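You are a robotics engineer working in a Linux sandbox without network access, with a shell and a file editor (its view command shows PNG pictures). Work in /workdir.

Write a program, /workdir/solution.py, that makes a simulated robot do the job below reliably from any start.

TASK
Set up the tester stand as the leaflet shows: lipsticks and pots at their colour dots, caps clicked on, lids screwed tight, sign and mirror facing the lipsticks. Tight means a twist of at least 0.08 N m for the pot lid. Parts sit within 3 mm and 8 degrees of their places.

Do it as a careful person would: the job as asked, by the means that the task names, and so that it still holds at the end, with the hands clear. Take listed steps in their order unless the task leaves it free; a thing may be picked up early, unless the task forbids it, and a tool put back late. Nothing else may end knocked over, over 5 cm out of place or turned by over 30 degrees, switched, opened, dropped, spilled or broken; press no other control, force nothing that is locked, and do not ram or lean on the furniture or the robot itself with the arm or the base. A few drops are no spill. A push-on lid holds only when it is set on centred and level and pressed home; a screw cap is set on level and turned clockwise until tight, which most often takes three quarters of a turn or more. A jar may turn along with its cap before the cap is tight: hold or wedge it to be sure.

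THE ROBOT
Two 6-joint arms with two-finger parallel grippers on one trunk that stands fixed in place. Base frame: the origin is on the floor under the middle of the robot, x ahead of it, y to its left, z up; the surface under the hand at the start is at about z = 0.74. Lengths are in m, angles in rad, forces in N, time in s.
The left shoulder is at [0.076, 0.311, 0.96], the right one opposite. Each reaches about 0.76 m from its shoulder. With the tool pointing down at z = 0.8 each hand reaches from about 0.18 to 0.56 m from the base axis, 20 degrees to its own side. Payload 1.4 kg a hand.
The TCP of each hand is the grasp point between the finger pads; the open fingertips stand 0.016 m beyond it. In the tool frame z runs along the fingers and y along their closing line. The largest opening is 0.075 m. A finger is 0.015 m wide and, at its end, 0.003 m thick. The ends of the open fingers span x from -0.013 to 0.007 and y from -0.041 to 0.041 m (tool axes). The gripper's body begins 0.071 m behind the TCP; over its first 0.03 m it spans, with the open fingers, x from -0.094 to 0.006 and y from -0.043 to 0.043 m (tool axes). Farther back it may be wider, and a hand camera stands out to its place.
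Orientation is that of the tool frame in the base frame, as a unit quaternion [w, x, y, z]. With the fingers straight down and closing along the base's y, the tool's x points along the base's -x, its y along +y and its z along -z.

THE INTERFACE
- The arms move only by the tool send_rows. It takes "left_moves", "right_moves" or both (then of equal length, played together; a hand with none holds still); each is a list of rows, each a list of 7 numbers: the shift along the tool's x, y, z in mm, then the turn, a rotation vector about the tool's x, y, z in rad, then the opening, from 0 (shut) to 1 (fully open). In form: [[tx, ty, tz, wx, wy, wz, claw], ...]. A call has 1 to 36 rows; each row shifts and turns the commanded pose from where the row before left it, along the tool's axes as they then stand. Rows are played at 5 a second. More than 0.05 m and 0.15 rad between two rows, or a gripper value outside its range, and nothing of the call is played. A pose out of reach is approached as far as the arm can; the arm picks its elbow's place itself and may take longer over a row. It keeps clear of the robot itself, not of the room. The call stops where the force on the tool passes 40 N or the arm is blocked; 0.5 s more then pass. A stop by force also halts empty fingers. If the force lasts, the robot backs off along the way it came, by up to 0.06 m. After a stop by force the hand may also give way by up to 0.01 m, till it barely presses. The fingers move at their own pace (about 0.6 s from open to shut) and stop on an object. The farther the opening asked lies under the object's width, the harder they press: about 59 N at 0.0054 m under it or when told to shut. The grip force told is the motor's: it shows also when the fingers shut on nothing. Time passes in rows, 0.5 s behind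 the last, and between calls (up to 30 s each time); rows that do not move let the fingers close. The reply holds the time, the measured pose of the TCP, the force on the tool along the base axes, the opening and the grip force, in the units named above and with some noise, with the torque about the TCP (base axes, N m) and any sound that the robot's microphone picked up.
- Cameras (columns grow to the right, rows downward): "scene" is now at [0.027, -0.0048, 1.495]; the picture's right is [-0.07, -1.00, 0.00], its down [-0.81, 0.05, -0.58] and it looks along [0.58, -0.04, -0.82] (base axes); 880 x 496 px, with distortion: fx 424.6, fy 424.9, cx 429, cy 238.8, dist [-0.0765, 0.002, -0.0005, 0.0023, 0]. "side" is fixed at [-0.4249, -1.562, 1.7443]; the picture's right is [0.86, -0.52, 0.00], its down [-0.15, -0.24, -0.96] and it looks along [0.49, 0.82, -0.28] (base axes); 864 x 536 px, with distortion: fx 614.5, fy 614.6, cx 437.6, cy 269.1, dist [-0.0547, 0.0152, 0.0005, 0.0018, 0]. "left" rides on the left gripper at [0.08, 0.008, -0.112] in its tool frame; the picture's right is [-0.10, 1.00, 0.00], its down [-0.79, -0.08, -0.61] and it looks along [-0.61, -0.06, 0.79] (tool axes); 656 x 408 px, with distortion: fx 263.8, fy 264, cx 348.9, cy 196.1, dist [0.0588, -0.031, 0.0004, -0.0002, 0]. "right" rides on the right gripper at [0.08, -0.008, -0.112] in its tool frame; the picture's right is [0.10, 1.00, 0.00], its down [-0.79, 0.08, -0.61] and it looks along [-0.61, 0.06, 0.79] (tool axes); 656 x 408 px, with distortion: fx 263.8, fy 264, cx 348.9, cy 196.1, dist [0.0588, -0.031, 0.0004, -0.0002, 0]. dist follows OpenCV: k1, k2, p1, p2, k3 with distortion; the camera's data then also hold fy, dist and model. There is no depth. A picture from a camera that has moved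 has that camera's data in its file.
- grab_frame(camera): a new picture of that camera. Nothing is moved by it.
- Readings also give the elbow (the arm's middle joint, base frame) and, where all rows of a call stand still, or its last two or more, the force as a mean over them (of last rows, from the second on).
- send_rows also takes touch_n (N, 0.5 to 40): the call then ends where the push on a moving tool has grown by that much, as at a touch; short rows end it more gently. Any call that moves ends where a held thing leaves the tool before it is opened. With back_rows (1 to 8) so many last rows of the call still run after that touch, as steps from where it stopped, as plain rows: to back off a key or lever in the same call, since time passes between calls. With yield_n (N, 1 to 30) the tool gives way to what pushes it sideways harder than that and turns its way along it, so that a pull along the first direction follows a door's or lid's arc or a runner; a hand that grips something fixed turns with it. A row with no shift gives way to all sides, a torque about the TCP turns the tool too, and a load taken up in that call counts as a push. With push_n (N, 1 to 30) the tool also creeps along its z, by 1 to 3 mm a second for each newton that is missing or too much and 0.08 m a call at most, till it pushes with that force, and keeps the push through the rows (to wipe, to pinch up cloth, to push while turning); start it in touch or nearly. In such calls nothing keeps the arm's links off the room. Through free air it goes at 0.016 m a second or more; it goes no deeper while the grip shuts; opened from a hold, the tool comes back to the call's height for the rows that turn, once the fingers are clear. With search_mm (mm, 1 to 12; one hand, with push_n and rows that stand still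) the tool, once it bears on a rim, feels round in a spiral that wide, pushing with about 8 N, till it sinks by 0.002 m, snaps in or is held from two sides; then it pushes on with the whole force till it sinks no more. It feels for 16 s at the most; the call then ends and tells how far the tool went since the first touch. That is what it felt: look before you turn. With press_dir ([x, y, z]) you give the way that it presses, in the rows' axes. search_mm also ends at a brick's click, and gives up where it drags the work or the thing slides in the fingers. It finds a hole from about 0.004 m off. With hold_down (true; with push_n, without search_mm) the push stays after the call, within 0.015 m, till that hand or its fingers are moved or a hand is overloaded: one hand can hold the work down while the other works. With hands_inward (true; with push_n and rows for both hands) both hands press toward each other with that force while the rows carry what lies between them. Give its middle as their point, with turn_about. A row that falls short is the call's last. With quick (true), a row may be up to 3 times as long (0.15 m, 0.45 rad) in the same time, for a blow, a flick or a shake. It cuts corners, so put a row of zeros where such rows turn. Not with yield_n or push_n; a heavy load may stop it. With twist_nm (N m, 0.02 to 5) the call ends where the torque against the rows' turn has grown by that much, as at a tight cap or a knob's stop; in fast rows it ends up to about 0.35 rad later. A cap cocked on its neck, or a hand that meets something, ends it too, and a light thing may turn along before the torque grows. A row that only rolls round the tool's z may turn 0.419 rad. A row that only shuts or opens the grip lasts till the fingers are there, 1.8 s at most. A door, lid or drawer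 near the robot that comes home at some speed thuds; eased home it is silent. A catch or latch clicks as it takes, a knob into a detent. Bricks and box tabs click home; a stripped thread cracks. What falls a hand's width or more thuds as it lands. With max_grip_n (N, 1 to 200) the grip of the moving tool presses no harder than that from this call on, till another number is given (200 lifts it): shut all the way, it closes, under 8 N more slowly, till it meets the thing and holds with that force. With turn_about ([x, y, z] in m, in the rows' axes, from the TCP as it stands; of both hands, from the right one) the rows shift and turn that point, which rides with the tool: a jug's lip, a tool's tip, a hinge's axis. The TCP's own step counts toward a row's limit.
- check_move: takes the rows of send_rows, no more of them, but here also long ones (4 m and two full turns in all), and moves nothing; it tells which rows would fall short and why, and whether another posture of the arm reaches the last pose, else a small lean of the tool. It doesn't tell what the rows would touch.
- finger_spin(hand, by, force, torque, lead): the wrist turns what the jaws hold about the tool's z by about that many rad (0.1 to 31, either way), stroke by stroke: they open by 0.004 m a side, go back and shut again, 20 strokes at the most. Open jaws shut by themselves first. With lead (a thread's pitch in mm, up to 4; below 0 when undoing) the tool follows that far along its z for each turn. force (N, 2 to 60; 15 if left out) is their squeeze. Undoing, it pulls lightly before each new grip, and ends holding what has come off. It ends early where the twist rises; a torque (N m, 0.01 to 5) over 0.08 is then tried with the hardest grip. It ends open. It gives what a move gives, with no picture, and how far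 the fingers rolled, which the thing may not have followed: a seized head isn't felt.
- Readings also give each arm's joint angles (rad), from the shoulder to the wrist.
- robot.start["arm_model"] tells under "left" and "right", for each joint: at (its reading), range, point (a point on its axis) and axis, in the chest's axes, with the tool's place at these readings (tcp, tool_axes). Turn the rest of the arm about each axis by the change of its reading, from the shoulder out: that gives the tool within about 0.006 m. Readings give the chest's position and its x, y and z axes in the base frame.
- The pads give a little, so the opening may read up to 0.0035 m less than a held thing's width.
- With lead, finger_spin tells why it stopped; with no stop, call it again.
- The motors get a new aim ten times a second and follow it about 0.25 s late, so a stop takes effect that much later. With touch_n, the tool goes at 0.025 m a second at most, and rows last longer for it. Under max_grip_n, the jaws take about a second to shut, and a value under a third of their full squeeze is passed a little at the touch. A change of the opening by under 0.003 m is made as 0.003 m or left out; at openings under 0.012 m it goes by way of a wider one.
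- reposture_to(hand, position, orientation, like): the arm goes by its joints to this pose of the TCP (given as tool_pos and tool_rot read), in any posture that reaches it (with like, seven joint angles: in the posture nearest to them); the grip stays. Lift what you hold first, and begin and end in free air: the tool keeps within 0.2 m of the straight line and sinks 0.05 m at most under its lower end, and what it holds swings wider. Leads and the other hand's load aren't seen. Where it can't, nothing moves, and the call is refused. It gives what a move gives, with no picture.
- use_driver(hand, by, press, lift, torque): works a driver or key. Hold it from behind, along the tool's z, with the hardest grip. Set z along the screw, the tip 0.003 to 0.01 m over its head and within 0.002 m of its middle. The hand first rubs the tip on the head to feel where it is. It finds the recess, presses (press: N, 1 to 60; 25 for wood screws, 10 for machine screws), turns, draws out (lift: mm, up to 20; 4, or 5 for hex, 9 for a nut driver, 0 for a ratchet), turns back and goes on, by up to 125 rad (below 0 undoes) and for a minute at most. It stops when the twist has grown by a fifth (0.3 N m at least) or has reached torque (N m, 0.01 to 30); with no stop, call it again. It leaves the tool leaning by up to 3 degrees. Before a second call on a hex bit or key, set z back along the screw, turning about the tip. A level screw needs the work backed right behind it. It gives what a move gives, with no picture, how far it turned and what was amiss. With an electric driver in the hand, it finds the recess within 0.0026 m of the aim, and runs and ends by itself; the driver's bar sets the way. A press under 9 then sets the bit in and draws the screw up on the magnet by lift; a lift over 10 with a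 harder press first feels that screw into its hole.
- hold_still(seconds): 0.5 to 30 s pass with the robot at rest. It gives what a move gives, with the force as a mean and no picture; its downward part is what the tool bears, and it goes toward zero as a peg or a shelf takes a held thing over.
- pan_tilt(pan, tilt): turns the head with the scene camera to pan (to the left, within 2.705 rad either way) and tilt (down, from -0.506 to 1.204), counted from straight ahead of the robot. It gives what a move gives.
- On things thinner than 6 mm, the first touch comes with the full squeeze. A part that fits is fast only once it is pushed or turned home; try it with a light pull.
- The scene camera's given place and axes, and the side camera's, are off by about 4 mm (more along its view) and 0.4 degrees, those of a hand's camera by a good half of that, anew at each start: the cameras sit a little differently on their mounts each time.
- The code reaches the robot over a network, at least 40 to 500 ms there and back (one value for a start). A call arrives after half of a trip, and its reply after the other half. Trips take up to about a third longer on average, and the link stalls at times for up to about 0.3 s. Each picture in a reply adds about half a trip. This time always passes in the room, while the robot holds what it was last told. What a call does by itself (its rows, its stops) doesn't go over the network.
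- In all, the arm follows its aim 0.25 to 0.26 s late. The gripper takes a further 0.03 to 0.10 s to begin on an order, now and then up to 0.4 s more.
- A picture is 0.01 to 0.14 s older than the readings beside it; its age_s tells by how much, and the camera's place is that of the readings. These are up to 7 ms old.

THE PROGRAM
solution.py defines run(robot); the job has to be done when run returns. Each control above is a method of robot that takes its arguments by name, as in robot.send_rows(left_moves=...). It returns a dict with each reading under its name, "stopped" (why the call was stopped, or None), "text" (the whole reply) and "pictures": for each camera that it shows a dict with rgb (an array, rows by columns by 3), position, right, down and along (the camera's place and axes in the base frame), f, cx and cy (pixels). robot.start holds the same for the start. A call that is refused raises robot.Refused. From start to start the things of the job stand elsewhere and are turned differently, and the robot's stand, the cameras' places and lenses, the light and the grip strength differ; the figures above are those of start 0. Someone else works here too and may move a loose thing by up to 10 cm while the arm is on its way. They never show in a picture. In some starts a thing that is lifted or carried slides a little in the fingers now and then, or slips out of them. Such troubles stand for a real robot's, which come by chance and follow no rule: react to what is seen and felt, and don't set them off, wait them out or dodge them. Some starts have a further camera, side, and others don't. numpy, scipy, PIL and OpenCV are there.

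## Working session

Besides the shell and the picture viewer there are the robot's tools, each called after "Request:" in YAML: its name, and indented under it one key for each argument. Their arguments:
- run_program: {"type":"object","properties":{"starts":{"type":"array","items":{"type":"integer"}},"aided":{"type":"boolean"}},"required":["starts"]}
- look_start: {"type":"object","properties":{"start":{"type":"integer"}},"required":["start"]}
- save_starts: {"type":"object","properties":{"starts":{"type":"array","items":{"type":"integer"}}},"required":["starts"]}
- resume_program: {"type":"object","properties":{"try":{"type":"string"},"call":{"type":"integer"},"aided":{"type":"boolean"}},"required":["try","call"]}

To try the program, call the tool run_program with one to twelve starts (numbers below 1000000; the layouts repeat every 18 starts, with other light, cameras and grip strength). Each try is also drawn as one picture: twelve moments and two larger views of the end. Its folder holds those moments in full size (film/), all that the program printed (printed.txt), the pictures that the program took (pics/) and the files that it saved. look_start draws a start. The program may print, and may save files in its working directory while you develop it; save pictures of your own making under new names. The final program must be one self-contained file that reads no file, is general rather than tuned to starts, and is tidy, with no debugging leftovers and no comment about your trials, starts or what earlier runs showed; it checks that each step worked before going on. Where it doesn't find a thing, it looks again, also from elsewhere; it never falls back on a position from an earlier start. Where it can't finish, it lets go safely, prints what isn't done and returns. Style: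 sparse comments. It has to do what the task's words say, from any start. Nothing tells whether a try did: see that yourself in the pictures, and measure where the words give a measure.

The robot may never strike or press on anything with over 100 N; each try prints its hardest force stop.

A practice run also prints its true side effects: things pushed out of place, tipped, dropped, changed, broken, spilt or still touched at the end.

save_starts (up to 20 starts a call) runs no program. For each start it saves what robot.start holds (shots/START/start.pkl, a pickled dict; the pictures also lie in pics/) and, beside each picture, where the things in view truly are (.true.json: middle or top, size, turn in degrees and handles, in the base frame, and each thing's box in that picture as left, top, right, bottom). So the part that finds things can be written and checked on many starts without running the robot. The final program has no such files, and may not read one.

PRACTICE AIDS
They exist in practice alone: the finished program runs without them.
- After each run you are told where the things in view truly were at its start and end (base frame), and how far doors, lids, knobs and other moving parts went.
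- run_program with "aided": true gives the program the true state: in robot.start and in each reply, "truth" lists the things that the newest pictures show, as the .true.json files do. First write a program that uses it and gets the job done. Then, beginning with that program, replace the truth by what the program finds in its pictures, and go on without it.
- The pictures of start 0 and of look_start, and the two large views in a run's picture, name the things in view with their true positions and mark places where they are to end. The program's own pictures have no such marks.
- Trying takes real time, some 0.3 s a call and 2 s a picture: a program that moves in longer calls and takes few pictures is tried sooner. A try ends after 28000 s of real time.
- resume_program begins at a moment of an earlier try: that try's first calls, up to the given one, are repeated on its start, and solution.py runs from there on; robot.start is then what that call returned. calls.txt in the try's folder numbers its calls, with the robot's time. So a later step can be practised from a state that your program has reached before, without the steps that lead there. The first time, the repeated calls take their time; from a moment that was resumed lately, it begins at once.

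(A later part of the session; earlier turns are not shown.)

```bash
cd /workdir && cat src/h_cell.py src/i_plan.py src/j_stand.py
```

```text
# ---------------------------------------------------------------- moving and looking

SAFE = TABLE + 0.135
LOOSE = (0.05, 0.05, 0.05, 0.2, 0.2, 0.2)
# azimuth from the arm's own direction, tilt, roll (degrees), distance, place along the stand
SIGHTS = ((0, 10, 0, 0.16, 0), (0, 10, 55, 0.13, 0.05), (25, 25, -40, 0.13, -0.05), (-25, 25, -70, 0.13, 0.04),
          (0, 35, 20, 0.17, -0.03))
# place ahead of the mat's middle and outward from it, azimuth
SURVEY = ((-0.24, 0, 0), (-0.1, 0.04, 25), (-0.08, -0.08, -20), (0.02, -0.07, 20), (0.03, 0.06, -25))
# further places, ahead of the robot and toward the arm's side
OUTSKIRTS = ((0.26, 0.42), (0.26, 0.17), (0.24, -0.05), (0.36, -0.22), (0.48, -0.02), (0.6, 0.02), (0.72, 0.15), (0.72, 0.35))


class Cell:
    """The robot, moving over the table and looking at it."""

    def __init__(self, robot):
        self.robot = robot
        self.arms = {name: Arm(robot, name) for name in ("left", "right")}
        self.active, self.table, self.attempt, self.head = None, None, None, np.eye(4)
        self.stands, self.sightings = [], {arm: [] for arm in self.arms.values()}
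        self.surveys = {arm: itertools.count() for arm in self.arms.values()}

    def outline(self, arm):
        points = hand_points(arm.opening)
        return np.vstack([points, apply(arm.hold, arm.held.shape.hull)]) if arm.held else points

    def raised(self, arm, T, height):
        """Joints for T lifted until hand and load are this high."""
        for _ in range(2):
            q = arm.nearest(shifted(T, max(0, height - apply(T, self.outline(arm))[:, 2].min()) * EZ))
            T = arm.model(q, 0)
        return q

    def route(self, arm, T):
        """Joint targets for the lowest way to T that passes well over everything."""
        goal = arm.nearest(T)
        obstacles, points = self.table.obstacles(arm.held) if self.table else [], self.outline(arm)
        options = []
        for height in TABLE + np.array([0.06, 0.085, 0.11, 0.135, 0.17] if self.table else [0.17]):
            up, over = self.raised(arm, arm.pose(), height), self.raised(arm, T, height)
            count = int(np.abs(over - up).max() / 0.25) + 1
            across = [self.raised(arm, arm.model(up + (over - up) * i / count, 0), height) for i in range(1, count)]
            way = [up, *across, over]
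            gap = min(clearance(apply(arm.model(a + (b - a) * t, 0), points), obstacles, 0.018)
                      for a, b in zip(way, way[1:]) for t in (0, 0.25, 0.5, 0.75, 1))
            options.append((gap, way))
            if gap >= 0.018:
                break
        path = [arm.q]
        for q in max(options, key=lambda option: option[0])[1] + [goal]:
            if np.abs(q - path[-1]).max() > 0.012:
                path.append(q)
        return path[1:-1] + [goal]

    def travel(self, arm, T):
        if self.active not in (None, arm):
            self.park(self.active)
        self.active = arm
        if arm.calls > 8:
            arm.anchor()
        stopped = arm.drive(self.route(arm, T), FAST)
        if stopped:
            raise Setback("the arm was stopped on its way: " + stopped)

    def park(self, arm):
        self.active = arm
        self.travel(arm, frame((0.24, -0.52 * arm.side, 0.97), pointing(-0.8 * arm.side, 0.1)))
        self.active = None

    def overview(self):
        if self.active:
            self.park(self.active)
        view = View(self.robot.grab_frame(camera="scene")["pictures"]["scene"])
        view.T = self.head @ view.T
        return view

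    def locate_stand(self):
        for pan, tilt in ((-0.08, 1.0), (0.1, 1.1), (-0.25, 0.9)):
            if pan != -0.08 or not self.table:
                self.robot.pan_tilt(pan=pan, tilt=tilt)
            view = self.overview()
            T = find_stand(view)
            if T is None:
                continue
            if not self.table:
                self.head = flattened(T) @ inv(T)
                view.T = self.head @ view.T
                self.table = Table(flattened(T))
            self.table.place_stand(T)
            self.table.see_fixtures(view)
            return view
        raise Setback("the stand is not to be seen")

    def facing(self, arm, target, azimuth=0.0, tilt=0.0, roll=0.0, distance=0.13):
        """A reachable pose from which the hand camera sees the target clear of the fingers."""
        radial = heading(target - arm.base)
        for more in np.radians(np.arange(0, 50, 5)):
            R = pointing(radial + azimuth, tilt + more, roll)
            T = frame(target - R[:, 2] * distance, R)
            T = shifted(T, max(0, SAFE - apply(T, self.outline(arm))[:, 2].min()) * EZ)
            q = arm.joints(T)
            if q is not None and min(arm.room(q), clearance(apply(T, self.outline(arm)), self.table.obstacles())) > 0.015:
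                return T
        return None

    def look_round(self, arm, part, views):
        """Adds two clear views of the part from sides that differ from those of the views at hand."""
        poses = [self.facing(arm, part.middle(), azimuth, tilt, roll, 0.1)
                 for azimuth, tilt, roll in itertools.product((-0.5, 0, 0.5), (0, 0.5), (-1.5, -0.7, 0, 0.7, 1.5))]
        eyes = [(T, (T @ arm.mount)[:3, 3]) for T in poses if T is not None]

        def merit(eye):
            ray = unit(eye - part.middle())
            novelty = min(norm(ray - unit(view.T[:3, 3] - part.middle())) for view in views)
            return 2 * self.table.in_sight(part, eye) + min(novelty, 0.7) + 0.5 * ray[2]

        for _ in range(2 * bool(eyes)):
            self.travel(arm, max(eyes, key=lambda pair: merit(pair[1]))[0])
            views = views + [arm.look()]
        return views

    def sight_fingers(self, arm):
        self.travel(arm, frame((0.3, -0.25 * arm.side, 0.93), pointing(0, -0.15)))
        view = arm.look()
        seen, H, share = fit_fingers(view)
        if share > 0.6:
            self.sightings[arm].append(sighting(None, view, seen, H, (2e-4, 2e-4, 2e-4, 5e-3, 5e-3, 5e-3)))

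    def sight_stand(self, arm, sights):
        """Looks at the stand from several sides and calibrates the arm on it."""
        stand, sightings, seen_count = self.table.stand, self.sightings[arm], 0
        self.stands.append(stand)
        for azimuth, tilt, roll, distance, along in sights:
            T = self.facing(arm, apply(stand, np.array([along, 0, 0.03])), *np.radians((azimuth, tilt, roll)), distance)
            if T is None:
                continue
            self.travel(arm, T)
            view = arm.look()
            for slide in (24, 55) if len(sightings) > 2 else (55,):
                seen, H, share = fit_stand(view, stand, LOOSE, slide)
                if share > 0.6:
                    sightings.append(sighting(len(self.stands) - 1, view, seen, H, (3e-4,) * 3 + (1e-3,) * 3))
                    misfit = calibrate(arm, sightings, self.stands)
                    print(arm.name, round(share, 2), (untwist(inv(stand) @ seen) * 1e3).round(1), misfit.round(0))
                    seen_count += misfit[-1] < 15
                    break
        return seen_count

    def survey(self, arm, kinds, views, places=()):
        """Looks over the arm's side of the table, each time from elsewhere, and finds these kinds of parts anew."""
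        mat, views, count = self.table.mats[arm.side > 0], list(views), next(self.surveys[arm])
        sights = [(mat[:3, 3] + (ahead, -outward * arm.side, 0.01), azimuth) for ahead, outward, azimuth in SURVEY]
        sights += [(np.r_[place[:2], TABLE + 0.01], azimuth) for place in places for azimuth in (-20, 20)[count % 2:]]
        arm.opening = OPEN
        for k, (target, azimuth) in enumerate(sights):
            roll = (0, 0.8, -0.8)[count % 3] * (-1) ** k
            T = self.facing(arm, target, np.radians(azimuth) * arm.side, roll=roll, distance=0.15)
            if T is not None:
                self.travel(arm, T)
                views.append(arm.look())
        keep_views(views)
        self.table.identify(views, kinds)

    def see_stand(self, view):
        """The stand's pose in this view's own terms."""
        view = view.copy()
        for part in self.table.parts:
            if (part.T[:3, 3] - view.T[:3, 3]) @ view.T[:3, 2] > 0.02:
                part.hide(view)
        for slide in (0, 12):
            T, _, share = fit_stand(view, self.table.stand, (0.004, 0.004, 0.002, 0.005, 0.005, 0.02), slide)
            if share > 0.55:
                print("stand", round(share, 2), (untwist(inv(self.table.stand) @ T) * 1e3).round(1))
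                self.table.place_stand(T)
                return T
        raise Setback("the stand is not where it was")
# ---------------------------------------------------------------- choosing grasps

SPINS = np.radians(np.arange(0, 360, 10))


class Grasp:
    """The tool's pose on a part when it closes (G), and once the pads have turned the part square to them."""

    def __init__(self, height, width, R, cost=0.0, skew=np.zeros(3), depth=6, aside=np.zeros(3)):
        lower = max(depth * -R[2, 2] + 6 * abs(R[2, 0]) - 6, 0)
        self.pad = (height + lower) * MM * EZ + aside
        self.square = frame(self.pad - R[:, 2] * (16 - depth) * MM, R)
        self.G = frame(self.pad, rot(skew)) @ frame(-self.pad) @ self.square
        self.height, self.width, self.cost, self.skew = height * MM, width * MM, cost, norm(skew)
        self.opening = round(self.width + 0.014 + 0.02 * self.skew, 3)
        self.key = (height, width, *R[2].round(2))


def side_grasps(kind, holds, leans):
    for (height, width), lean in itertools.product(holds, np.radians(leans)):
        for spin in SPINS[::9] if 35 < width < 36 else SPINS:
            yield height, width, rot(spin * EZ) @ pointing(0, lean), 0.1 * kind.holds.index((height, width))


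def cramped_grasps(kind, R):
    """Grasps on a lying part that are shallow or askew, and those from end to end."""
    leans = [*range(-140, -39, 10), *range(40, 141, 10)]
    ends = [(kind.shape.size[2] / MM / 2, kind.shape.size[2] / MM, rot(spin * EZ) @ rot(np.pi / 2 * EY) @ rot(roll * EZ), 0.3)
            for spin in SPINS for roll in (np.pi / 2, -np.pi / 2)] if kind is CAPS else []
    for height, width, axes, cost in [*side_grasps(kind, kind.holds, leans), *ends]:
        if R[2] @ axes[:, 2] < -0.54 and abs(R[2] @ axes[:, 1]) < 0.4:
            for skew, depth in itertools.product((0, -0.2, 0.2) + (-0.45, 0.45) * bool(width < 40), (6, 3.5)):
                yield height, width, axes, cost + 1.5 * abs(skew) + 0.1 * (6 - depth), R[2] * skew, depth
                if width > 40 and depth < 6:
                    yield height, width, axes, cost + 1.5 * abs(skew) + 0.8, R[2] * skew, depth, R[2] * 0.005


def plate_grasps(kind):
    """A plate is pinched near enough to one end for the camera to see it; at a slant if an upright hand falls short."""
    for lean, spin, slant in itertools.product(np.radians(range(-10, 11, 5)), (0, np.pi), np.radians(range(-32, 33, 2))):
        aside = -np.cos(spin) * max(kind.shape.size[0] / 2 - 0.055, 0)
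        yield 87, 4, rot(spin * EZ) @ pointing(0, lean), 4 * abs(slant) + 2 * abs(lean), slant * EX, 6, aside * EX


def way_out(T):
    return unit(EZ - T[:3, 2])


def awkwardness(arm, T):
    """What a pose costs for its lean, its roll and its nearness to the joints' ends; None if out of reach."""
    q = arm.joints(T) if T[2, 2] < -0.54 else None
    if q is None or arm.joints(shifted(T, 0.018 * EZ)) is None:
        return None
    margin = min((q - Q_LOW).min(), (Q_HIGH - q).min())
    return (np.arccos(min(-T[2, 2], 1)) + 0.15 * abs(q[5]) + 0.1 * abs(q[4] - np.pi / 2) + 4 * max(0.08 - margin, 0)
            + max(1.05 - q[2], 0) + 3 * max(0.8 - q[2], 0))


class Planner:
    """Finds a grasp that works where a part lies and where it is to go."""

    def __init__(self, table, arm, part):
        self.table, self.arm, self.part, self.kind = table, arm, part, part.kind
        self.obstacles = table.obstacles(part)

    def tightness(self, T, opening, obstacles):
        """What a pose and the way to it cost for want of room; None if the hand does not fit."""
        points = apply(T, hand_points(opening))
        over = points[:, 2] - level(self.table.mats, points)
        if over.min() < 1.5 * MM or over[hand_points(opening)[:, 2] < -0.02].min() < 6 * MM:
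            return None
        gap = 0.009
        for back in (0, 0.012, 0.028, 0.05):
            gap = min(gap, clearance(points + way_out(T) * back, obstacles, 0.009))
            if gap < 2 * MM:
                return None
        q, over = self.arm.joints(T), self.arm.joints(shifted(T, 0.07 * EZ))
        room = min(self.arm.room(q), self.arm.room(q if over is None else over))
        if room < 0.015 or clearance(apply(self.arm.model(np.r_[q[:5], 0], 0), WRIST_POINTS), obstacles) < 0.012:
            return None
        return 14000 * (0.009 - gap) ** 2 + 25 * (0.05 - room) + 1.2 * self.table.failed_at(T)

    def landing(self, grasp, goals, obstacles):
        """The cost and the pose of the best of the goals for a part held in this way."""
        options = [(awkwardness(self.arm, goal @ grasp.square), goal) for goal in goals]
        best = None
        for cost, goal in sorted((pair for pair in options if pair[0] is not None), key=lambda pair: pair[0])[:14]:
            if best and best[0] < cost + 0.05:
                break
            tight = self.tightness(goal @ grasp.square, round(grasp.width + 0.009, 3), obstacles)
            if tight is not None and (not best or cost + tight < best[0]):
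                best = cost + tight, goal
        return best

    def transfer(self, T, ways, goals, obstacles):
        """The cheapest of cost, grasp and goal for the part at T; goals gives the poses to try for a grasp."""
        grasps = [Grasp(*way) for way in ways if T[2, :3] @ way[2][:, 2] < -0.54]
        options = [(awkwardness(self.arm, T @ grasp.G), grasp) for grasp in grasps]
        options = sorted(((cost + grasp.cost, grasp) for cost, grasp in options if cost is not None), key=lambda pair: pair[0])
        best, landings = None, {}
        for cost, grasp in options:
            key = grasp.key, self.kind in HOLDERS and grasp.square[1, 1] > 0
            if best and best[0] < cost + min(landing[0] for landing in landings.values() if landing) + 0.05:
                break
            if landings.get(key, True) is None:
                continue
            tight = self.tightness(T @ grasp.G, grasp.opening, self.obstacles)
            if tight is None or tight > 0.3:
                narrow = self.tightness(T @ grasp.G, round(grasp.opening - 0.006, 3), self.obstacles)
                if narrow is not None and (tight is None or narrow + 0.2 < tight):
                    tight, grasp.opening = narrow + 0.2, round(grasp.opening - 0.006, 3)
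            if tight is None:
                continue
            if T is self.part.T:
                tight += 0.6 * (1 - self.table.in_sight(self.part, (T @ grasp.G @ self.arm.mount)[:3, 3]))
            if key not in landings:
                landings[key] = self.landing(grasp, goals(grasp), obstacles)
            if landings[key] and (not best or cost + tight + landings[key][0] < best[0]):
                best = cost + tight + landings[key][0], grasp
        landing = best and self.landing(best[1], goals(best[1]), obstacles)
        return landing and (*best, landing[1])

    def to_seat(self, seat):
        kind = self.kind
        spins = [0] if kind in HOLDERS else SPINS[::2] if kind.shape.round else SPINS[::9]
        ways = plate_grasps(kind) if kind in HOLDERS else side_grasps(kind, kind.holds[:1], range(-kind.lean, kind.lean + 1, 5))
        beneath = seat.beneath and self.table.sitter(seat.beneath)

        def goals(grasp):
            return [self.table.stand @ seat.T @ upright(0, 0, seat.depth - seat.reach(grasp), spin) for spin in spins]

        return self.transfer(self.part.T, ways, goals, self.table.obstacles(self.part, beneath))

    def free_spots(self):
        spots = [np.array([x, -self.arm.side * y, TABLE]) for x in (0.35, 0.31, 0.39, 0.27) for y in (0.3, 0.25, 0.35, 0.2, 0.41)]
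        obstacles = self.obstacles + [solid(mat, MAT.size) for mat in self.table.mats]
        return sorted(spots, key=lambda p: -round(clearance(p[None] + 0.005 * EZ, obstacles, 0.075), 2))[:3]

    def to_upright(self, T):
        goals = [upright(*p, spin) for p in self.free_spots() for spin in SPINS[::2]]
        leans = range(-20, 56, 5) if T[2, 2] > 0.9 else range(-50, 56, 5)
        return self.transfer(T, side_grasps(self.kind, self.kind.holds, leans), lambda grasp: goals, self.obstacles)

    def lying_poses(self):
        """Poses in which the part may be laid down near the robot, and whether it can be stood up from there."""
        shape, known = self.kind.shape, self.table.handy
        for spot, turn in itertools.product(self.free_spots(), (120, -120, 180, 100, -100, 145, -145, 60, -60, 25, -25)):
            R = attitude(heading(spot - self.arm.base) + np.radians(turn), np.pi / 2)
            T, key = posed(shape, spot + shape.height(R) * EZ, R), (*shape.size, *spot, turn)
            if key not in known:
                known[key] = abs(turn) > 90 and bool(self.to_upright(T))
            yield T, known[key]

    def to_lying(self):
        plain = list(side_grasps(self.kind, self.kind.holds, [*range(-140, -49, 10), *range(50, 141, 10)]))
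        for wanted, ways in itertools.product((True, False), (plain, list(cramped_grasps(self.kind, self.part.T[:3, :3])))):
            poses = [T for T, handy in self.lying_poses() if handy == wanted]
            found = self.transfer(self.part.T, ways, lambda grasp: [T @ upright(0, 0, 0, -heading(grasp.square[:3, 2])) for T in poses],
                                  self.obstacles)
            if found:
                return found[0] + 1.5 * (not wanted), *found[1:]
        return None

    def plan(self, seat):
        """The next move of the part toward its seat: cost, grasp, goal, and whether that is the seat."""
        found = self.to_seat(seat)
        if found:
            return *found, True
        if self.kind not in HOLDERS:
            found = self.to_upright(self.part.T)
            if self.part.T[2, 2] < 0.9 and (not found or found[0] > 2.6):
                lying = self.to_lying()
                found = lying if not found or lying and lying[0] < found[0] and self.part.T[0, 3] > 0.42 else found
        return found and (found[0] + 1, *found[1:], False)
# ---------------------------------------------------------------- bringing the stand near

STAND_RIM = box_edge(-140, 140, -75, 75, 16, 1, 24, 12)[:, :3]


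def work_place(table):
    """Where both arms reach every seat from above: near the robot, with the lipsticks in front."""
    obstacles = [solid(mat, MAT.size + 0.02 * EZ) for mat in table.mats] + [part.solid() for part in table.parts]
    places = [upright(x, y, TABLE, -np.pi / 2) for x in (0.333, 0.32) for y in np.arange(-0.07, 0.015, 0.01)]
    return min(places, key=lambda T: norm(T[:2, 3] - (0.333, -0.04)) - 4 * clearance(apply(T, STAND_RIM), obstacles, 0.018))


def stand_grips():
    """Cost, tool pose in the stand's frame, opening and width of the grips across the pockets' walls."""
    for tilt in np.radians((0, 10, 20, 30)):
        ways = [(0, -2, 0, azimuth, 0.046, 0.0264) for azimuth in (np.pi / 2, -np.pi / 2)]
        ways += [(0.3, x, 2, azimuth, 0.058, 0.0462) for azimuth in (0, np.pi) for x in POCKETS[1:]]
        for cost, x, y, azimuth, opening, width in ways:
            R = pointing(azimuth, tilt)
            yield cost + tilt, frame(np.array([x, POCKET_Y + y, DECK + 4]) * MM - R[:, 2] * 0.015, R), opening, width


def stand_paths(start, goal):
    """Cost and poses of ways to the goal, or to a part of the turn toward it."""
    yaw, shift = heading(start[:3, 0]), (goal - start)[:2, 3]
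    turn = wrap(heading(goal[:3, 0]) - yaw)
    for turn in {turn, turn - np.sign(turn) * 2 * np.pi if abs(turn) > 2.6 else turn}:
        for share, late, aside, back in itertools.product((1, 0.75, 0.5), (0.2, 0.5, 0.75), (0, 0.6), (0, 0.04)):
            yield 2 * (1 - share) * abs(turn) + back, [
                upright(*start[:2, 3] + shift * np.clip([t / (0.4 + late / 2), (t - aside) / (1 - aside)], 0, 1)
                        - (back * np.sin(np.pi * t ** 2), 0), TABLE, yaw + share * turn * np.clip((t - late) / (1 - late), 0, 1))
                for t in np.linspace(0, 1, 11)]


def plan_shift(table, arm, goal):
    obstacles = table.fixed + [part.solid() for part in table.parts]
    mats = [solid(shifted(mat, 0.012 * EZ), MAT.size) for mat in table.mats]
    paths = [(cost + sum(20 * (0.02 - clearance(apply(T, STAND_RIM), obstacles, 0.02))
                         + 5 * (0.005 - clearance(apply(T, STAND_RIM), mats, 0.005)) for T in path[1:]), path)
             for cost, path in stand_paths(table.stand, goal)]
    best = None
    for cost, path in sorted(paths, key=lambda pair: pair[0]):
        for awkward, grip, opening, width in stand_grips():
            if best and best[0] <= cost + awkward:
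                continue
            if all(arm.joints(shifted(T @ grip, z * EZ)) is not None for T in path for z in (0, 0.03)):
                gap = min(clearance(apply(T @ grip, hand_points(opening)), obstacles, 0.02) for T in path[::2])
                if gap > 0.006 and (not best or cost + awkward + 50 * (0.02 - gap) < best[0]):
                    best = cost + awkward + 50 * (0.02 - gap), arm, path, grip, opening, width
    return best
```

```bash
cd /workdir && cat src/k_hand.py src/l_fit.py
```

```text
# ---------------------------------------------------------------- picking up and setting down

class Hands(Cell):
    def descend(self, arm, depth, step=SLOW):
        if depth > 0:
            arm.line(shifted(arm.pose(), -depth * EZ), step)

    def release(self, arm, opening):
        """Takes the strain off the arm, opens the fingers and draws them back."""
        arm.relax()
        arm.held = None
        arm.grip(opening)
        T = arm.pose()
        for back in (0.04, 0.028, 0.015):
            if arm.joints(shifted(T, way_out(T) * back)) is not None:
                return arm.line(shifted(T, way_out(T) * back))

    def see_hold(self, arm, suspicious=False):
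        """Looks how the part sits in the fingers, in which it may have slid; returns the view."""
        part, view = arm.held, arm.look()
        if part.kind not in HOLDERS:
            if arm.last_seen:
                self.see_slide(arm, view, suspicious)
            if part.kind is not CAPS or not arm.last_seen:
                T, score = fit_shape(part.shape, view, view.tool @ arm.grasped, view.tool[:3, :3] @ arm.level,
                                     (0.004, 0.0003, 0.001), (0.004, 0.015, 0.004))
                print("hold", round(score, 2), (untwist(inv(view.tool) @ T @ inv(arm.hold)) * 1e3).round(1))
                arm.hold = inv(view.tool) @ T
        arm.last_seen, part.T = view, view.tool @ arm.hold
        return view

    def see_slide(self, arm, view, suspicious):
        shape, fall = arm.held.shape, unit(view.tool[2, :3] * (-1, 0, -1))
        slid, aside = np.array(list(itertools.product(range(-6, 21), range(-3, 4)))).T * MM
        middles = apply(arm.hold, shape.middle) + slid[:, None] * fall + aside[:, None] * np.cross(fall, EY)
        now, before = (shape.score([v], (v.tool @ arm.hold)[:3, :3], apply(v.tool, middles)) - 12 * np.abs(aside)
                       for v in (view, arm.last_seen))
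        best, stayed, was = now.argmax(), now[slid == 0].max(), before[slid == 0].max()
        gain = now[best] - stayed - max(before[best] - was, -0.02)
        if abs(slid[best]) > 3.5 * MM and gain > (0.14 if shape is CAP else 0.06):
            print("SLID", slid[best], aside[best], now[best], stayed, before[best], was, suspicious)
            if suspicious or stayed < 0.6 * was and now[best] > 0.85 * was:
                print("NOTE slide taken")
                arm.hold = arm.grasped = shifted(arm.hold, slid[best] * fall)

    def see_plate(self, arm):
        """Fits the outline of the held plate, which the camera sees edge on against the table."""
        view, pinch = arm.look(), frame(inv(arm.grasped)[:3, 3])
        T = find_held_plate(arm.held.shape, view, view.tool @ arm.grasped, pinch)
        edges, paints = arm.held.shape.outline(apply(inv(T), view.T[:3, 3]))
        edges = edges[(paints >= 0) & view.sees(apply(T, edges[:, :3]))]
        edges = np.c_[edges[:, :3] - pinch[:3, 3], edges[:, 3:6], -edges[:, 6:]]
        seen, _, share = fit_edges([(view, edges)], T @ pinch, T @ pinch, firmness((0.0005, 0.0005, 0.0005, 0.015, 0.005, 0.015)),
                                   (4, 3, 2, 1.5))
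        print("plate", round(share, 2), (untwist(inv(view.tool @ arm.grasped @ pinch) @ seen) * 1e3).round(1))
        arm.hold = inv(view.tool) @ seen @ inv(pinch)

    def inspect(self, arm, part, seat, plan, thorough):
        """Looks closely at the part, in doubt from several sides; returns the plan as it then stands."""
        arm.opening = OPEN
        T, before = part.T @ plan[1].G, part.T
        self.attempt, height = T, TABLE + (0.125 if part.kind in HOLDERS else 0.088)
        self.travel(arm, arm.model(self.raised(arm, shifted(T, way_out(T) * 0.02), height), 0))
        views = [arm.look()]
        if thorough or self.table.in_sight(part, views[0].T[:3, 3]) < 0.7 or not self.table.spot(part, views):
            if not self.table.spot(part, self.look_round(arm, part, views)):
                raise Setback("the %s is not where it was" % part.kind.name)
        moved = untwist(inv(before) @ part.T)
        if norm(moved[:3]) > 0.003 or norm(moved[3:]) > 0.08 or arm.joints(part.T @ plan[1].G) is None:
            plan = Planner(self.table, arm, part).plan(seat)
        if not plan:
            raise Setback("the %s is out of reach" % part.kind.name)
        return plan

    def approach(self, arm, part, grasp, sure):
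        """Brings the open fingers round the part; unless it is sure to be there, gives up where it does not show."""
        arm.opening = grasp.opening
        T = self.attempt = part.T @ grasp.G
        self.travel(arm, shifted(T, way_out(T) * 0.045))
        for back in (0.02, 0, 0.018, 0):
            if arm.line(shifted(part.T @ grasp.G, way_out(T) * back), learn=back > 0):
                raise Setback("the hand was stopped near the " + part.kind.name)
            if not self.table.sharpen(part, arm.look()) and not sure:
                print("NOTE doubt")
                return False
            miss = untwist(inv(arm.pose()) @ part.T @ grasp.G)
            if not back: print("miss", (miss * 1e3).round(1))
            if norm(miss[:3]) < 3 * MM:
                break
        return True

    def draw_plate(self, arm, T):
        """Tips the plate toward the slant of the fingers as they close, and draws it out of its holder."""
        slant = T[:3, 2] * (1, 1, 0)
        arm.line(shifted(arm.pose(), -0.022 * slant), CREEP)
        arm.grip(0, THE_SIGN.squeeze)
        print("pinch", arm.width, (arm.pose() - T)[:3, 3], arm.force)
        for _ in range(2):
            arm.line(shifted(T, 0.032 * EZ - 0.04 * slant), CREEP)
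            print("drawn", (arm.pose() - T)[:3, 3], arm.width, arm.force)
            if arm.pose()[2, 3] > T[2, 3] + 0.018:
                break

    def take(self, arm, part, seat, plan):
        """Grasps and lifts the part; returns the plan as it stands after a close look."""
        for thorough in (False, True):
            plan = self.inspect(arm, part, seat, plan, thorough)
            grasp = plan[1]
            print("take", part.kind.name, round(plan[0], 2), plan[3], "lean", np.degrees(np.arctan2(-grasp.square[2, 0], -grasp.square[2, 2])).round(), "skew", grasp.skew, grasp.opening, grasp.height)
            if self.approach(arm, part, grasp, thorough):
                break
        miss = untwist(inv(arm.pose()) @ part.T @ grasp.G)
        if part.kind in HOLDERS:
            self.draw_plate(arm, part.T @ grasp.G)
        width = arm.grip(0, 200 if part.kind in HOLDERS else part.kind.squeeze)
        print("width", width, arm.reply[arm.name + "_gripper_force"])
        if not max(grasp.width - 0.0045, 0.0015) < width < grasp.width + (0.005 if grasp.width > 0.04 else 0.002):
            self.release(arm, grasp.opening)
            raise Setback("the grip missed the " + part.kind.name)
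        part.seat, arm.held, arm.hold = None, part, twist(miss * (1, 0, 1, 0, 1, 0)) @ inv(grasp.square)
        up = unit(arm.pose()[2, :3] * (1, 0, 1))
        arm.grasped, arm.level, arm.last_seen = arm.hold, np.c_[np.cross(EY, up), EY, up], None
        self.see_hold(arm)
        arm.line(shifted(arm.pose(), 0.018 * EZ), learn=True)
        return plan

    def holds_on(self, arm):
        return arm.held and arm.grip(0, arm.held.kind.squeeze) > 0.002

    def put_aside(self, arm):
        """Empties the hand; a part that it still holds is set down at a free spot, level as it is."""
        if self.holds_on(arm):
            part, R = arm.held, (arm.pose() @ arm.hold)[:3, :3]
            R = min((rot(np.cross(way, EZ)) @ R for way in (*R.T, *-R.T) if way[2] > 0.5), key=lambda level: norm(rotvec(level @ R.T)))
            spot = Planner(self.table, arm, part).free_spots()[0]
            goals = [posed(part.shape, spot + part.shape.height(R) * EZ, rot(spin * EZ) @ R) for spin in SPINS]
            self.set_down(arm, min(goals, key=lambda goal: awkwardness(arm, goal @ inv(arm.hold)) or 9))
        arm.held = None

    def set_down(self, arm, goal):
        part = arm.held
        self.travel(arm, shifted(goal, 0.018 * EZ) @ inv(arm.hold))
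        arm.line(shifted(goal, -2.5 * MM * EZ) @ inv(arm.hold))
        print("down", (untwist(inv(goal) @ arm.pose() @ arm.hold) * 1e3).round(1))
        self.release(arm, round(arm.width + 0.013, 3))
        part.T = goal


# ---------------------------------------------------------------- seating parts

STROKE = 3.6


class Mouth:
    """Where a point of a held part's foot first meets its seat, and the tool's poses about that place (in mm)."""

    def __init__(self, job, arm, seat, spin, point=np.zeros(3)):
        self.job, self.arm, self.point = job, arm, frame(point)
        self.rim = seat.T @ upright(0, 0, seat.depth, spin) @ self.point
        self.T = job.table.stand @ self.rim

    def look(self, suspicious=False):
        self.T = self.job.see_stand(self.job.see_hold(self.arm, suspicious) if self.arm.held else self.arm.look()) @ self.rim

    def at(self, up, aside=np.zeros(3), turn=np.zeros(3)):
        return frame(self.T[:3, 3] + (aside + up * EZ) * MM, rot(turn) @ self.T[:3, :3]) @ inv(self.arm.hold @ self.point)

    def offset(self):
        return (self.arm.pose() @ self.arm.hold @ self.point - self.T)[:3, 3] / MM

    def height(self):
        return self.offset()[2]

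    def report(self, tag):
        print("   ", tag, self.offset().round(1), (rotvec((self.arm.pose() @ self.arm.hold)[:3, :3] @ self.T[:3, :3].T) * 1e3).round(0), self.arm.force, self.arm.width)


class Fitter(Hands):
    def reach(self, arm, seat):
        """How many mm the held part goes in before the fingers have to let go."""
        return min(seat.depth, apply(inv(arm.hold), hand_points(round(arm.width, 3)))[:, 2].min() - 2.5 * MM) / MM

    def tipping(self, arm, mouth, angle):
        """The side toward which the held part is best tipped over its seat, and that turn."""
        bearing = heading(arm.base - mouth.T[:3, 3])
        if not arm.held.shape.round:
            bearing -= wrap(bearing - heading(mouth.T[:3, 0]) - np.pi / 4, np.pi / 2)
        obstacles, options = self.table.obstacles(arm.held), [(9, EX, np.zeros(3))]
        for quarters, share in itertools.product((0, 2, 1, -1), (1, 0.6, 0.3)):
            side = rot((bearing + quarters * np.pi / 2) * EZ)[:, 0]
            tip = np.cross(EZ, side) * angle * share
            if all(arm.joints(mouth.at(up, turn=tip)) is not None for up in (-6, 10)):
                T = mouth.at(-6, turn=tip)
                q = arm.joints(T)
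                gap = min(clearance(apply(T, hand_points(round(arm.width, 3))), obstacles, 0.007), arm.room(q) - 0.015)
                options.append((0.1 * (quarters != 0) + 0.1 * (quarters % 2) - share - 150 * gap + 3 * max(0.9 - q[2], 0), side, tip))
        return min(options, key=lambda option: option[0])[1:]

    def insert(self, arm, seat, spin):
        """Dips the foot's low edge into the seat, shoves it against the wall there, and rights the part as it sinks."""
        mouth = Mouth(self, arm, seat, spin)
        side, tip = self.tipping(arm, mouth, min(0.2, 0.005 / arm.width))
        self.travel(arm, mouth.at(18, -3.5 * side, tip))
        for tries, (short, vigour) in enumerate(((3.5, 0.85), (3.5, 1.3), (5.5, 0.85), (2, 1.3), (4.5, 1.7))):
            mouth.look(tries > 0)
            arm.move([mouth.at(7, -short * side, tip)], CREEP, learn=True)
            arm.move([mouth.at(-2, -short * side, tip)], CREEP)
            mouth.report("touch")
            shove, down = arm.wrist_step(vigour * arm.width * side), arm.nearest(mouth.at(-1, turn=tip)) - arm.nearest(mouth.at(0, turn=tip))
            bearing = arm.command + np.clip(0.5 - mouth.height(), 0, 2.5) * down
            arm.send([bearing + a * shove + b * down
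                      for a, b in ((0, 0), (0.4, 0), (0.7, 0), (1, 0), (1, 0), (1, 2), (1, 4), (1, 4), (0.5, 4), (0.2, 4))])
            mouth.report("shoved")
            if mouth.height() < -1.7 and norm(mouth.offset()[:2]) < 6:
                reach = self.reach(arm, seat)
                arm.move([mouth.at(-min(8, reach), turn=tip / 2), mouth.at(-reach - 0.5)], CREEP)
                mouth.report("end")
                if mouth.height() < -0.6 * reach and norm(mouth.offset()[:2]) < 5:
                    return
            print("RETRY")
            arm.move([shifted(arm.pose(), (8 - min(mouth.height(), 0)) * MM * EZ), mouth.at(18, -3.5 * side, tip)], SLOW)
        raise Setback("the %s does not go in" % seat.kind.name)

    def slot_in(self, arm, seat, spin):
        """Lands one corner of the plate on the rail, shoves it into the slot and to the slot's end, and lowers the rest."""
        half, end = seat.kind.shape.size[0] / 2, np.sign(arm.hold[0, 0])
        mouth = Mouth(self, arm, seat, spin, end * half * EX)
        along, side = end * mouth.T[:3, 0], -self.table.stand[:3, 1]
        dip, tip = np.cross(EZ, along) * 0.006 / half, np.cross(EZ, side) * 0.22
        for short, onward in ((3, 5), (4, 7), (2, 9), (5.5, 7), (1, 11), (4, 9)):
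            self.travel(arm, mouth.at(25, -35 * side))
            mouth.look()
            self.see_plate(arm)
            aside = -short * side - 5 * along
            arm.line(mouth.at(20, aside, dip + tip))
            mouth.look()
            arm.move([mouth.at(9, aside, dip + tip)], CREEP, learn=True)
            mouth.report("hover")
            arm.move([mouth.at(-7, aside, dip + tip)], CREEP)
            mouth.report("touch")
            shove = arm.wrist_step(0.012 * side)
            for up, turn, share in ((-7, dip + tip, 1), (-9, dip + tip / 2, 0.7), (-11, dip, 0.3), (-11, dip, 0)):
                arm.drive([arm.nearest(mouth.at(up, -5 * along, turn)) + share * shove], CREEP)
                mouth.report("shoved")
            if mouth.height() < -5.5 and abs(mouth.offset() @ side) < 5.5:
                shove = arm.wrist_step(onward * MM * along)
                for up, turn in ((-12, dip), (-14, dip / 2), (-16, 0 * dip)):
                    arm.drive([arm.nearest(mouth.at(up, turn=turn)) + shove], CREEP)
                    mouth.report("end")
                arm.move([mouth.at(-seat.depth / MM - 4)], CREEP)
                mouth.report("home")
                if (arm.pose() @ arm.hold - mouth.T)[2, 3] < -0.012 and mouth.height() < -12 and abs(mouth.offset() @ side) < 5.5:
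                    return
            print("RETRY")
            arm.line(shifted(arm.pose(), 0.03 * EZ), CREEP)
        raise Setback("the %s does not go in" % seat.kind.name)

    def wound_back(self, arm, seat):
        """The mouth of a lid's seat, turned so that the wrist has a whole stroke before it."""
        mouths = [Mouth(self, arm, seat, spin) for spin in np.arange(0, 2 * np.pi, 0.05)]
        return min(mouths, key=lambda mouth: 9 if (q := arm.joints(mouth.at(0))) is None else abs(arm.side * q[5] + STROKE / 2))

    def start_thread(self, arm, seat, spin):
        mouth = self.wound_back(arm, seat)
        for tries in range(4):
            self.travel(arm, mouth.at(20))
            mouth.look(tries > 0)
            arm.move([mouth.at(7)], CREEP, learn=True)
            mouth.look()
            arm.line(mouth.at(3), CREEP)
            mouth.report("hover")
            arm.move([mouth.at(-7)], CREEP)
            mouth.report("down")
            arm.move([mouth.at(-7 - 0.45 * turn, turn=-turn * EZ) for turn in np.linspace(0.3, STROKE, 12)], SLOW)
            mouth.report("turned")
            if mouth.height() < -1.8:
                return
            print("RETRY")
        raise Setback("the lid does not find its thread")

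    def tighten(self, arm, seat):
        """Turns the lid on, stroke by stroke, until the wrist trails by what a twist of some 0.2 N m takes."""
        arm.hold = inv(Grasp(*LIDS.holds[0], pointing(0, 0)).square)
        mouth = self.wound_back(arm, seat)
        for _ in range(5):
            arm.opening = 0.05
            self.travel(arm, mouth.at(20))
            mouth.look()
            arm.move([mouth.at(5, turn=0.02 * EZ)], SLOW)
            friction = arm.side * (arm.q - arm.command)[5]
            arm.line(mouth.at(-3.5))
            turn = strain = 0
            if abs(arm.grip(0, 30) - LID.size[0]) < 1.8 * MM:
                mouth.report("gripped")
                while turn < STROKE and strain < 0.03:
                    turn += 0.25 if strain < 0.016 else 0.1
                    arm.move([mouth.at(-4.5, turn=-turn * EZ)], SLOW)
                    strain = max(strain - 0.004, arm.side * (arm.command - arm.q)[5] - friction)
                    if strain > 0.017: print("      ", round(turn, 2), round(strain * 1e3), arm.reply[arm.name + "_wrist_torque"][2], mouth.offset().round(1))
            print("    stroke", turn, round(friction * 1e3), round(strain * 1e3), arm.width)
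            gone = arm.width < 0.031
            self.release(arm, 0.05)
            if gone:
                self.table.sitter(seat).seat = None
                raise Setback("the lid is not on its pot")
            if strain >= 0.03:
                return
        raise Setback("the lid does not get tight")

    def press_on(self, arm, seat, spin):
        """Threads the cap over the stick and its tube, and pushes until it is heard to snap."""
        mouth, snaps = Mouth(self, arm, seat, spin), arm.snaps
        for tries in range(4):
            self.travel(arm, mouth.at(22))
            mouth.look(tries > 0)
            arm.move([mouth.at(8)], CREEP, learn=True)
            mouth.look()
            for depth in (14, 27, 36, 43):
                arm.line(mouth.at(-depth), CREEP)
                mouth.report(depth)
                if mouth.height() > 9 - depth:
                    break
            if mouth.height() < -31:
                arm.grip(0)
                for force in (10, 16, 20, 24, 28):
                    if arm.snaps == snaps:
                        arm.push(-force * EZ)
                        mouth.report(force)
                if arm.snaps > snaps:
                    return
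            print("RETRY")
            arm.line(mouth.at(10), CREEP)
        raise Setback("the cap does not snap on")
```

```bash
cd /workdir && cat src/m_job.py src/z_dev.py; cat rs.py st.py; cat t28.py
```

```text
# ---------------------------------------------------------------- the job

class Job(Fitter):
    def __init__(self, robot):
        super().__init__(robot)
        self.tight, self.troubles = set(), 0

    def prepare(self):
        for arm in self.arms.values():
            arm.anchor()
            arm.opening = OPEN
            self.park(arm)
        view = self.locate_stand()
        for name, arm in self.arms.items():
            self.sight_fingers(arm)
            self.sight_stand(arm, SIGHTS)
            self.survey(arm, [kind for kind in KINDS if kind.hand == name], [view])

    def shift_stand(self, goal):
        plans = [plan for arm in self.arms.values() if (plan := plan_shift(self.table, arm, goal))]
        if not plans:
            raise Setback("the stand is out of reach")
        cost, arm, path, grip, opening, width = min(plans, key=lambda plan: plan[0])
        print("stand grip", arm.name, cost, grip[:3, 3], np.degrees(np.arccos(-grip[2, 2])), width)
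        arm.opening = opening
        self.travel(arm, shifted(path[0] @ grip, 0.03 * EZ))
        for height in (0.018, 0):
            arm.line(shifted(self.see_stand(arm.look()) @ grip, height * EZ))
        self.see_stand(arm.look())
        try:
            if abs(arm.grip(0) - width) > 0.005:
                raise Setback("the grip missed the stand")
            arm.line(shifted(arm.pose(), 0.016 * EZ))
            arm.move([shifted(T @ grip, 0.018 * EZ) for T in path[1:]], 0.02)
        finally:
            self.descend(arm, arm.pose()[2, 3] - grip[2, 3] - TABLE)
            self.release(arm, opening)

    def bring_stand(self):
        goal = work_place(self.table)
        for tolerance in (0.012, 0.012, 0.015, 0.02, 0.02, 0.025):
            off = untwist(inv(goal) @ self.table.stand)
            print("stand off", off)
            if norm(off[:2]) < tolerance and abs(off[5]) < 0.12:
                break
            try:
                self.shift_stand(goal)
            except Setback as setback:
                print(setback)
            self.locate_stand()
        for arm in self.arms.values():
            self.sight_stand(arm, SIGHTS[:3])

    def shows_in(self, arm, seat):
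        """Whether a camera finds the right part in the seat; if not at once, then from elsewhere."""
        if seat.kind in HOLDERS:
            view = self.locate_stand()
            score = find_plate(seat.kind.shape.sunk(seat.depth), [view], self.table.stand @ seat.T, 0.006)[0]
            print("seated", seat.kind.name, round(score, 2))
            return score > 0.33
        part = Part(seat.kind, self.table.stand @ seat.T)
        views = [arm.look()]
        for again in (False, True):
            for view in self.look_round(arm, part, views)[1:] if again else views:
                part.T = self.table.stand @ seat.T
                seen, score = fit_shape(part.shape.sunk(seat.depth), self.table.unhidden(view, part), part.T, np.eye(3),
                                        (0.0014, 0.0014, 0.01), (0.02, 0.02, 0.02))
                print("seated", part.kind.name, round(score, 2), ((seen - part.T)[:3, 3] * 1e3).round(1), seen[:2, 2].round(3))
                if score > 0.18 and abs((seen - part.T)[2, 3]) < 0.006:
                    return True
        return False

    def fit(self, arm, seat, spin):
        """Brings the held part into the seat; as long as it stays in the hand, a setback is tried again."""
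        way = {LIDS: self.start_thread, CAPS: self.press_on, THE_SIGN: self.slot_in, THE_MIRROR: self.slot_in}
        for tries_left in (1, 0):
            try:
                return way.get(seat.kind, self.insert)(arm, seat, spin)
            except Setback as setback:
                print("SETBACK in fit:", setback)
                if not tries_left or not self.holds_on(arm):
                    raise
                self.locate_stand()

    def place(self, arm, part, seat, plan):
        """Moves the part to its seat, or to where it can be taken better."""
        _, grasp, goal, final = self.take(arm, part, seat, plan)
        self.attempt = goal @ grasp.square
        if not final:
            return self.set_down(arm, goal)
        spin = heading((inv(self.table.stand @ seat.T) @ goal)[:3, 0])
        self.fit(arm, seat, spin)
        self.release(arm, round(grasp.width + 0.009, 3))
        part.T, part.seat = self.table.stand @ seat.T @ upright(0, 0, 0, spin), seat
        if not seat.beneath and not self.shows_in(arm, seat):
            part.seat = None
            raise Setback("the %s is not in its seat" % part.kind.name)

    def bring(self, arm, part, seat, plan):
        for _ in range(5):
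            print("=====", seat.kind.name, arm.name, "call", len(self.robot.log) - 1, self.robot.clock)
            self.place(arm, part, seat, plan)
            plan = not part.seat and Planner(self.table, arm, part).plan(seat)
            if not plan:
                break

    def choose(self, seats):
        """The arm, part, seat and plan of the easiest move toward one of these seats."""
        best = None
        for arm in sorted(self.arms.values(), key=lambda arm: arm.name != seats[0].kind.hand):
            for kind, seat in {seat.kind: seat for seat in seats[::-1]}.items():
                for part in sorted(self.table.loose(kind), key=lambda part: norm(part.middle() - arm.base)):
                    plan = Planner(self.table, arm, part).plan(seat)
                    if plan and (not best or plan[0] < best[3][0]):
                        best = arm, part, seat, plan
                    if best and best[3][0] < 1.2:
                        return best
            if best:
                return best
        return None

    def look_again(self, seats):
        """Puts down what a hand still holds, and finds the stand and the loose parts on this side anew."""
        kind, arm = seats[0].kind, self.arms[seats[0].kind.hand]
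        places = [hand.held.middle() for hand in self.arms.values() if hand.held]
        if self.troubles > 1 and any(self.table.missing(seat.kind) for seat in seats):
            places += [(x, -y * arm.side) for x, y in OUTSKIRTS]
        for hand in self.arms.values():
            self.put_aside(hand)
        view = self.locate_stand()
        self.survey(arm, [other for other in KINDS if other.hand == kind.hand], [view], places)
        for seat in seats:
            if self.table.missing(seat.kind) and not seat.beneath and self.shows_in(arm, seat):
                self.table.parts.append(Part(seat.kind, self.table.stand @ seat.T, seat))

    def make_room(self, kind):
        """The plate on this side may hide or hem in a part, so it goes to the sign's slot ahead of its turn."""
        seats = [SPARE_SLOT, *STEPS[-1]]
        if kind not in HOLDERS and not any(map(self.table.sitter, seats + STEPS[-2])):
            if choice := self.choose([seat for seat in seats if seat.kind.hand == kind.hand]):
                self.bring(*choice)

    def open_seats(self, seats):
        return [seat for seat in seats if not self.table.sitter(seat) and (not seat.beneath or self.table.sitter(seat.beneath))]

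    def loose_lids(self, seats):
        return [seat for seat in seats if seat.kind is LIDS and self.table.sitter(seat) and seat not in self.tight]

    def fill(self, seats):
        """Fills the seats, looking again after each setback, until troubles pile up without progress."""
        kind, self.troubles = seats[0].kind, 0
        unsure = kind is CAPS
        for _ in range(8 * len(seats) + 12):
            wanted, self.attempt = self.open_seats(seats), None
            if not wanted and not self.loose_lids(seats) or self.troubles > 10:
                break
            try:
                if unsure:
                    if self.troubles > (2 if kind.hand == THE_MIRROR.hand else 6):
                        self.make_room(kind)
                    self.look_again(wanted or seats)
                    unsure = False
                    mark(self)
                elif lids := self.loose_lids(seats):
                    self.tighten(self.arms[kind.hand], lids[0])
                    self.tight.add(lids[0])
                elif choice := self.choose(wanted):
                    self.bring(*choice)
                    self.troubles = 0 if choice[1].seat else self.troubles + 1
                else:
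                    self.troubles += 1
                    raise Setback("no %s is in sight and in reach" % wanted[0].kind.name)
            except Setback as setback:
                print("SETBACK", setback, "call", len(self.robot.log) - 1)
                self.table.failures += [] if self.attempt is None else [self.attempt]
                self.troubles, unsure = self.troubles + 1, True
        self.clear_hands(self.put_aside)

    def undone(self):
        seats = [seat for step in STEPS for seat in step]
        if not self.table:
            return ["everything"]
        return ([seat.kind.name + " not in place" for seat in seats if not self.table.sitter(seat)]
                + ["lid not tight"] * len(self.loose_lids(seats)))

    def clear_hands(self, *actions):
        for arm, action in itertools.product(self.arms.values(), actions):
            try:
                action(arm)
            except Setback as setback:
                print("While clearing the hands:", setback)


def run(robot):
    job = Job(robot)
    try:
        job.prepare()
        job.bring_stand()
        for seats in STEPS * 2:
            mark(job)
            job.fill(seats)
    except (Setback, robot.Refused) as trouble:
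        print("Had to stop:", trouble)
    job.clear_hands(job.put_aside, job.park)
    say("Not done: " + "; ".join(job.undone()) if job.undone() else "The tester stand is set up.")
_print, _dbg, _rec = print, None, [None]


def print(*a):
    global _dbg
    _dbg = _dbg or open('dbg.txt', 'w')
    _print(*a, file=_dbg, flush=True)


class Recorder:
    """Development only: keeps every call and reply."""
    def __init__(s, robot):
        s.robot, s.Refused, s.log = robot, robot.Refused, []
        s.start, s.clock = robot.start, robot.start['clock']
        s.truth = robot.start.get('truth')
        s.log.append(('start', {}, s.pack(robot.start)))
    def pack(s, r):
        r = dict(r)
        r['pictures'] = {c: {**p, 'rgb': cv2.imencode('.png', p['rgb'])[1]} for c, p in (r.get('pictures') or {}).items() if c != 'side'}
        return r
    def __getattr__(s, name):
        def call(**k):
            try: r = getattr(s.robot, name)(**k)
            except s.Refused as e:
                print('REFUSED', name, e); raise
            s.log.append((name, k, s.pack(r)))
            if r.get('truth') and k.get('camera') == 'scene': s.truth = r['truth']
            s.clock = r.get('clock', getattr(s, 'clock', 0))
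            if r.get('stopped'): print('STOPPED', len(s.log) - 1, r['stopped'])
            if 'out of reach' in r['text']: print('SHORT', len(s.log) - 1, [l for l in r['text'].split('\n') if 'out of reach' in l][0][55:])
            for line in r['text'].split('\n'):
                if 'sound' in line or 'hear' in line: print('SOUND', len(s.log) - 1, line)
            return r
        return call


_run = run


def run(robot):
    import pickle, traceback, time
    np.set_printoptions(precision=4, suppress=True, linewidth=170)
    rec = _rec[0] = Recorder(robot)
    try:
        _run(rec)
    except Exception:
        print(traceback.format_exc()); _print(traceback.format_exc()[-600:])
    finally:
        print('cpu', round(time.process_time()), 'calls', len(rec.log))
        pickle.dump(rec.log, open('log.pkl', 'wb'))


def say(*a):
    print(*a); _print(*a)


_marks = [None]


def mark(job):
    n = getattr(job, 'base', 0) + len(job.robot.log) - 1
    if n != _marks[0]:
        _marks[0] = n; save_state(job, 'c%04d' % n)


def keep_views(views):
    import pickle
    with open('views.pkl', 'ab') as f:
        pickle.dump((len(_rec[0].log) - 1, [{**{k: x for k, x in v.__dict__.items() if k not in ('rgb', 'free')}, 'png': cv2.imencode('.png', v.rgb)[1], 'free': cv2.imencode('.png', v.free)[1]} for v in views]), f)


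def save_state(job, name):
    import pickle
    t, seats = job.table, [s for step in STEPS for s in step] + [SPARE_SLOT]
    pickle.dump(dict(new=True, tight=[seats.index(s) for s in job.tight],
        arms={h: dict(x=a.x, lag=a.lag, command=a.command, opening=a.opening, q=a.q, width=a.width, sightings=job.sightings[a],
                      held=a.held and t.parts.index(a.held), hold=getattr(a, 'hold', None), grasped=getattr(a, 'grasped', None), aim=a.aim) for h, a in job.arms.items()},
        base=getattr(job, 'base', 0) + len(job.robot.log) - 1, active=job.active and job.active.name, head=job.head, stands=job.stands,
        table={k: v for k, v in t.__dict__.items() if k != 'parts'},
        parts=[(p.kind.name, p.T, p.seat and seats.index(p.seat)) for p in t.parts]), open(name + '.state', 'wb'))
    print('STATE', name, 'call', getattr(job, 'base', 0) + len(job.robot.log) - 1, job.robot.clock)


def load_state(job, pattern='*/*'):
    import pickle, glob
    found = [(sum(norm(v['q'] - job.arms[h].q) for h, v in d['arms'].items()), f, d) for f in sorted(glob.glob('/workdir/runs/' + pattern + '.state'))[::-1] for d in [pickle.load(open(f, 'rb'))]]
    gap, f, d = min(found, key=lambda x: x[0])
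    print('LOADED', f, gap)
    job.base = d.get('base', 0)
    seats = [s for step in STEPS for s in step] + [SPARE_SLOT]
    job.tight = {seats[i] for i in d.get('tight', ())}
    t = job.table = Table.__new__(Table)
    t.failures = []; t.handy = {}; t.__dict__.update(d['table']); t.parts = []
    for name, T, seat in d['parts']:
        if name == 'hoop': continue
        t.parts.append(Part([k for k in KINDS if k.name == name][0], T)); t.parts[-1].seat = None if seat is None else seats[seat]
    for h, v in d['arms'].items():
        a = job.arms[h]; a.tune(v['x']); job.sightings[a] = v['sightings']
        a.lag, a.command, a.opening, a.q, a.width, a.hold = v['lag'] if d.get('new') else a.lag, v['command'], v['opening'], v['q'], v['width'], v['hold']
        a.grasped, a.aim = v.get('grasped'), v.get('aim', forward(a.side, a.command))
        a.held = None if v['held'] is None else t.parts[v['held']]
    job.active, job.head, job.stands = job.arms.get(d['active']), d['head'], d['stands']


_fit_shape, _fits = fit_shape, []


def fit_shape(shape, view, T, *a, **k):
    import pickle, inspect
    out = _fit_shape(shape, view, T, *a, **k)
    name = [x.name for x in KINDS if x.shape.bodies is shape.bodies][0]
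    with open('fits.pkl', 'ab') as f:
        pickle.dump(dict(who=inspect.stack(0)[1].function, name=name, T0=T, T=out[0], call=_rec[0] and len(_rec[0].log) - 1,
                         view={k: v for k, v in view.__dict__.items() if k not in ('rgb', 'free')}, free=cv2.imencode('.png', view.free)[1]), f)
    return out
import sys,os,glob,runpy,types
import lib
from lib import *
def replay(run,call,end,hook=None,step=0,src=None):
    """replays a run from the state at this call with its own program; hook(g) may wrap things first"""
    d=glob.glob(f'/workdir/runs/{run}*')[0];log=loadlog(run);os.makedirs('/workdir/runs/999_replay',exist_ok=True);os.chdir('/workdir/runs/999_replay')
    for f in glob.glob('*'): os.remove(f)
    m=types.ModuleType('sol');sys.modules['sol']=m;g=m.__dict__;exec(compile(open(src or d+'/solution.py').read(),'sol','exec'),g)
    n=call
    while 'left_joint angles' not in log[n][2]: n-=1
    r=Replay(log[:end]);r.start=unpack(log[n][2]);r.i=call;rec=g['_rec'][0]=g['Recorder'](r)
    job=g['Job'](rec);g['load_state'](job,os.path.basename(d)+'/c%04d'%call);job.replay=r
    if hook: hook(g,job)
    try:
        for seats in g['STEPS'][step:]:
            if not all(map(job.table.sitter,seats)): job.fill(seats)
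    except EOFError as e: print('end',e)
    os.chdir('/workdir');return g,job
from lib import *
exec(open('/workdir/src/z_dev.py').read().split('def load_state')[1].split('_fit_shape')[0].join(['def load_state','']))
def stateat(run,call):
    d=glob.glob(f'/workdir/runs/{run}*')[0];log=loadlog(run);n=call
    while 'left_joint angles' not in log[n][2]: n-=1
    r=Replay(log);r.start=unpack(log[n][2]);r.i=call;job=Job(r);load_state(job,os.path.basename(d)+'/c%04d'%call);return job
from st import *
job=stateat('041_start32',682);t=job.table;arm=job.arms['left']
p=t.loose(LIPSTICKS[1])[0];print(p.middle(),[ (inv(o[0])[:3,3],o[1]) for o in t.fixed[2:3]])
print('gap to bin',distances(p.middle()[None],t.fixed[2]))
P=Planner(t,arm,p);out=[]
for way in side_grasps(p.kind,p.kind.holds,range(-40,56,5)):
    g=Grasp(*way);T=p.T@g.G;c=awkwardness(arm,T)
    if c is None: continue
    pts=apply(T,hand_points(round(g.opening-.006,3)))
    gaps=[clearance(pts+way_out(T)*b,P.obstacles,.009) for b in (0,.012,.028,.05)]
    out.append((min(gaps),way[0],np.degrees(np.arctan2(-g.square[2,0],-g.square[2,2])).round(),np.degrees(heading(T[:3,1])).round(),np.round(gaps,4),P.tightness(T,round(g.opening-.006,3),P.obstacles)))
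for o in sorted(out,key=lambda o:-o[0])[:12]: print(o)
for run,cs in (('041_start32',(890,891,892,893)),('041_start32',(1089,1091)),('041_start33',(577,579))):
    log=loadlog(run)
    for c in cs:
        r=log[c][2]
        if 'left_force' in r: print(run,c,log[c][0],r['left_tool_pos'],r['left_force'],r['left_joint angles'],r['left_elbow'])
```

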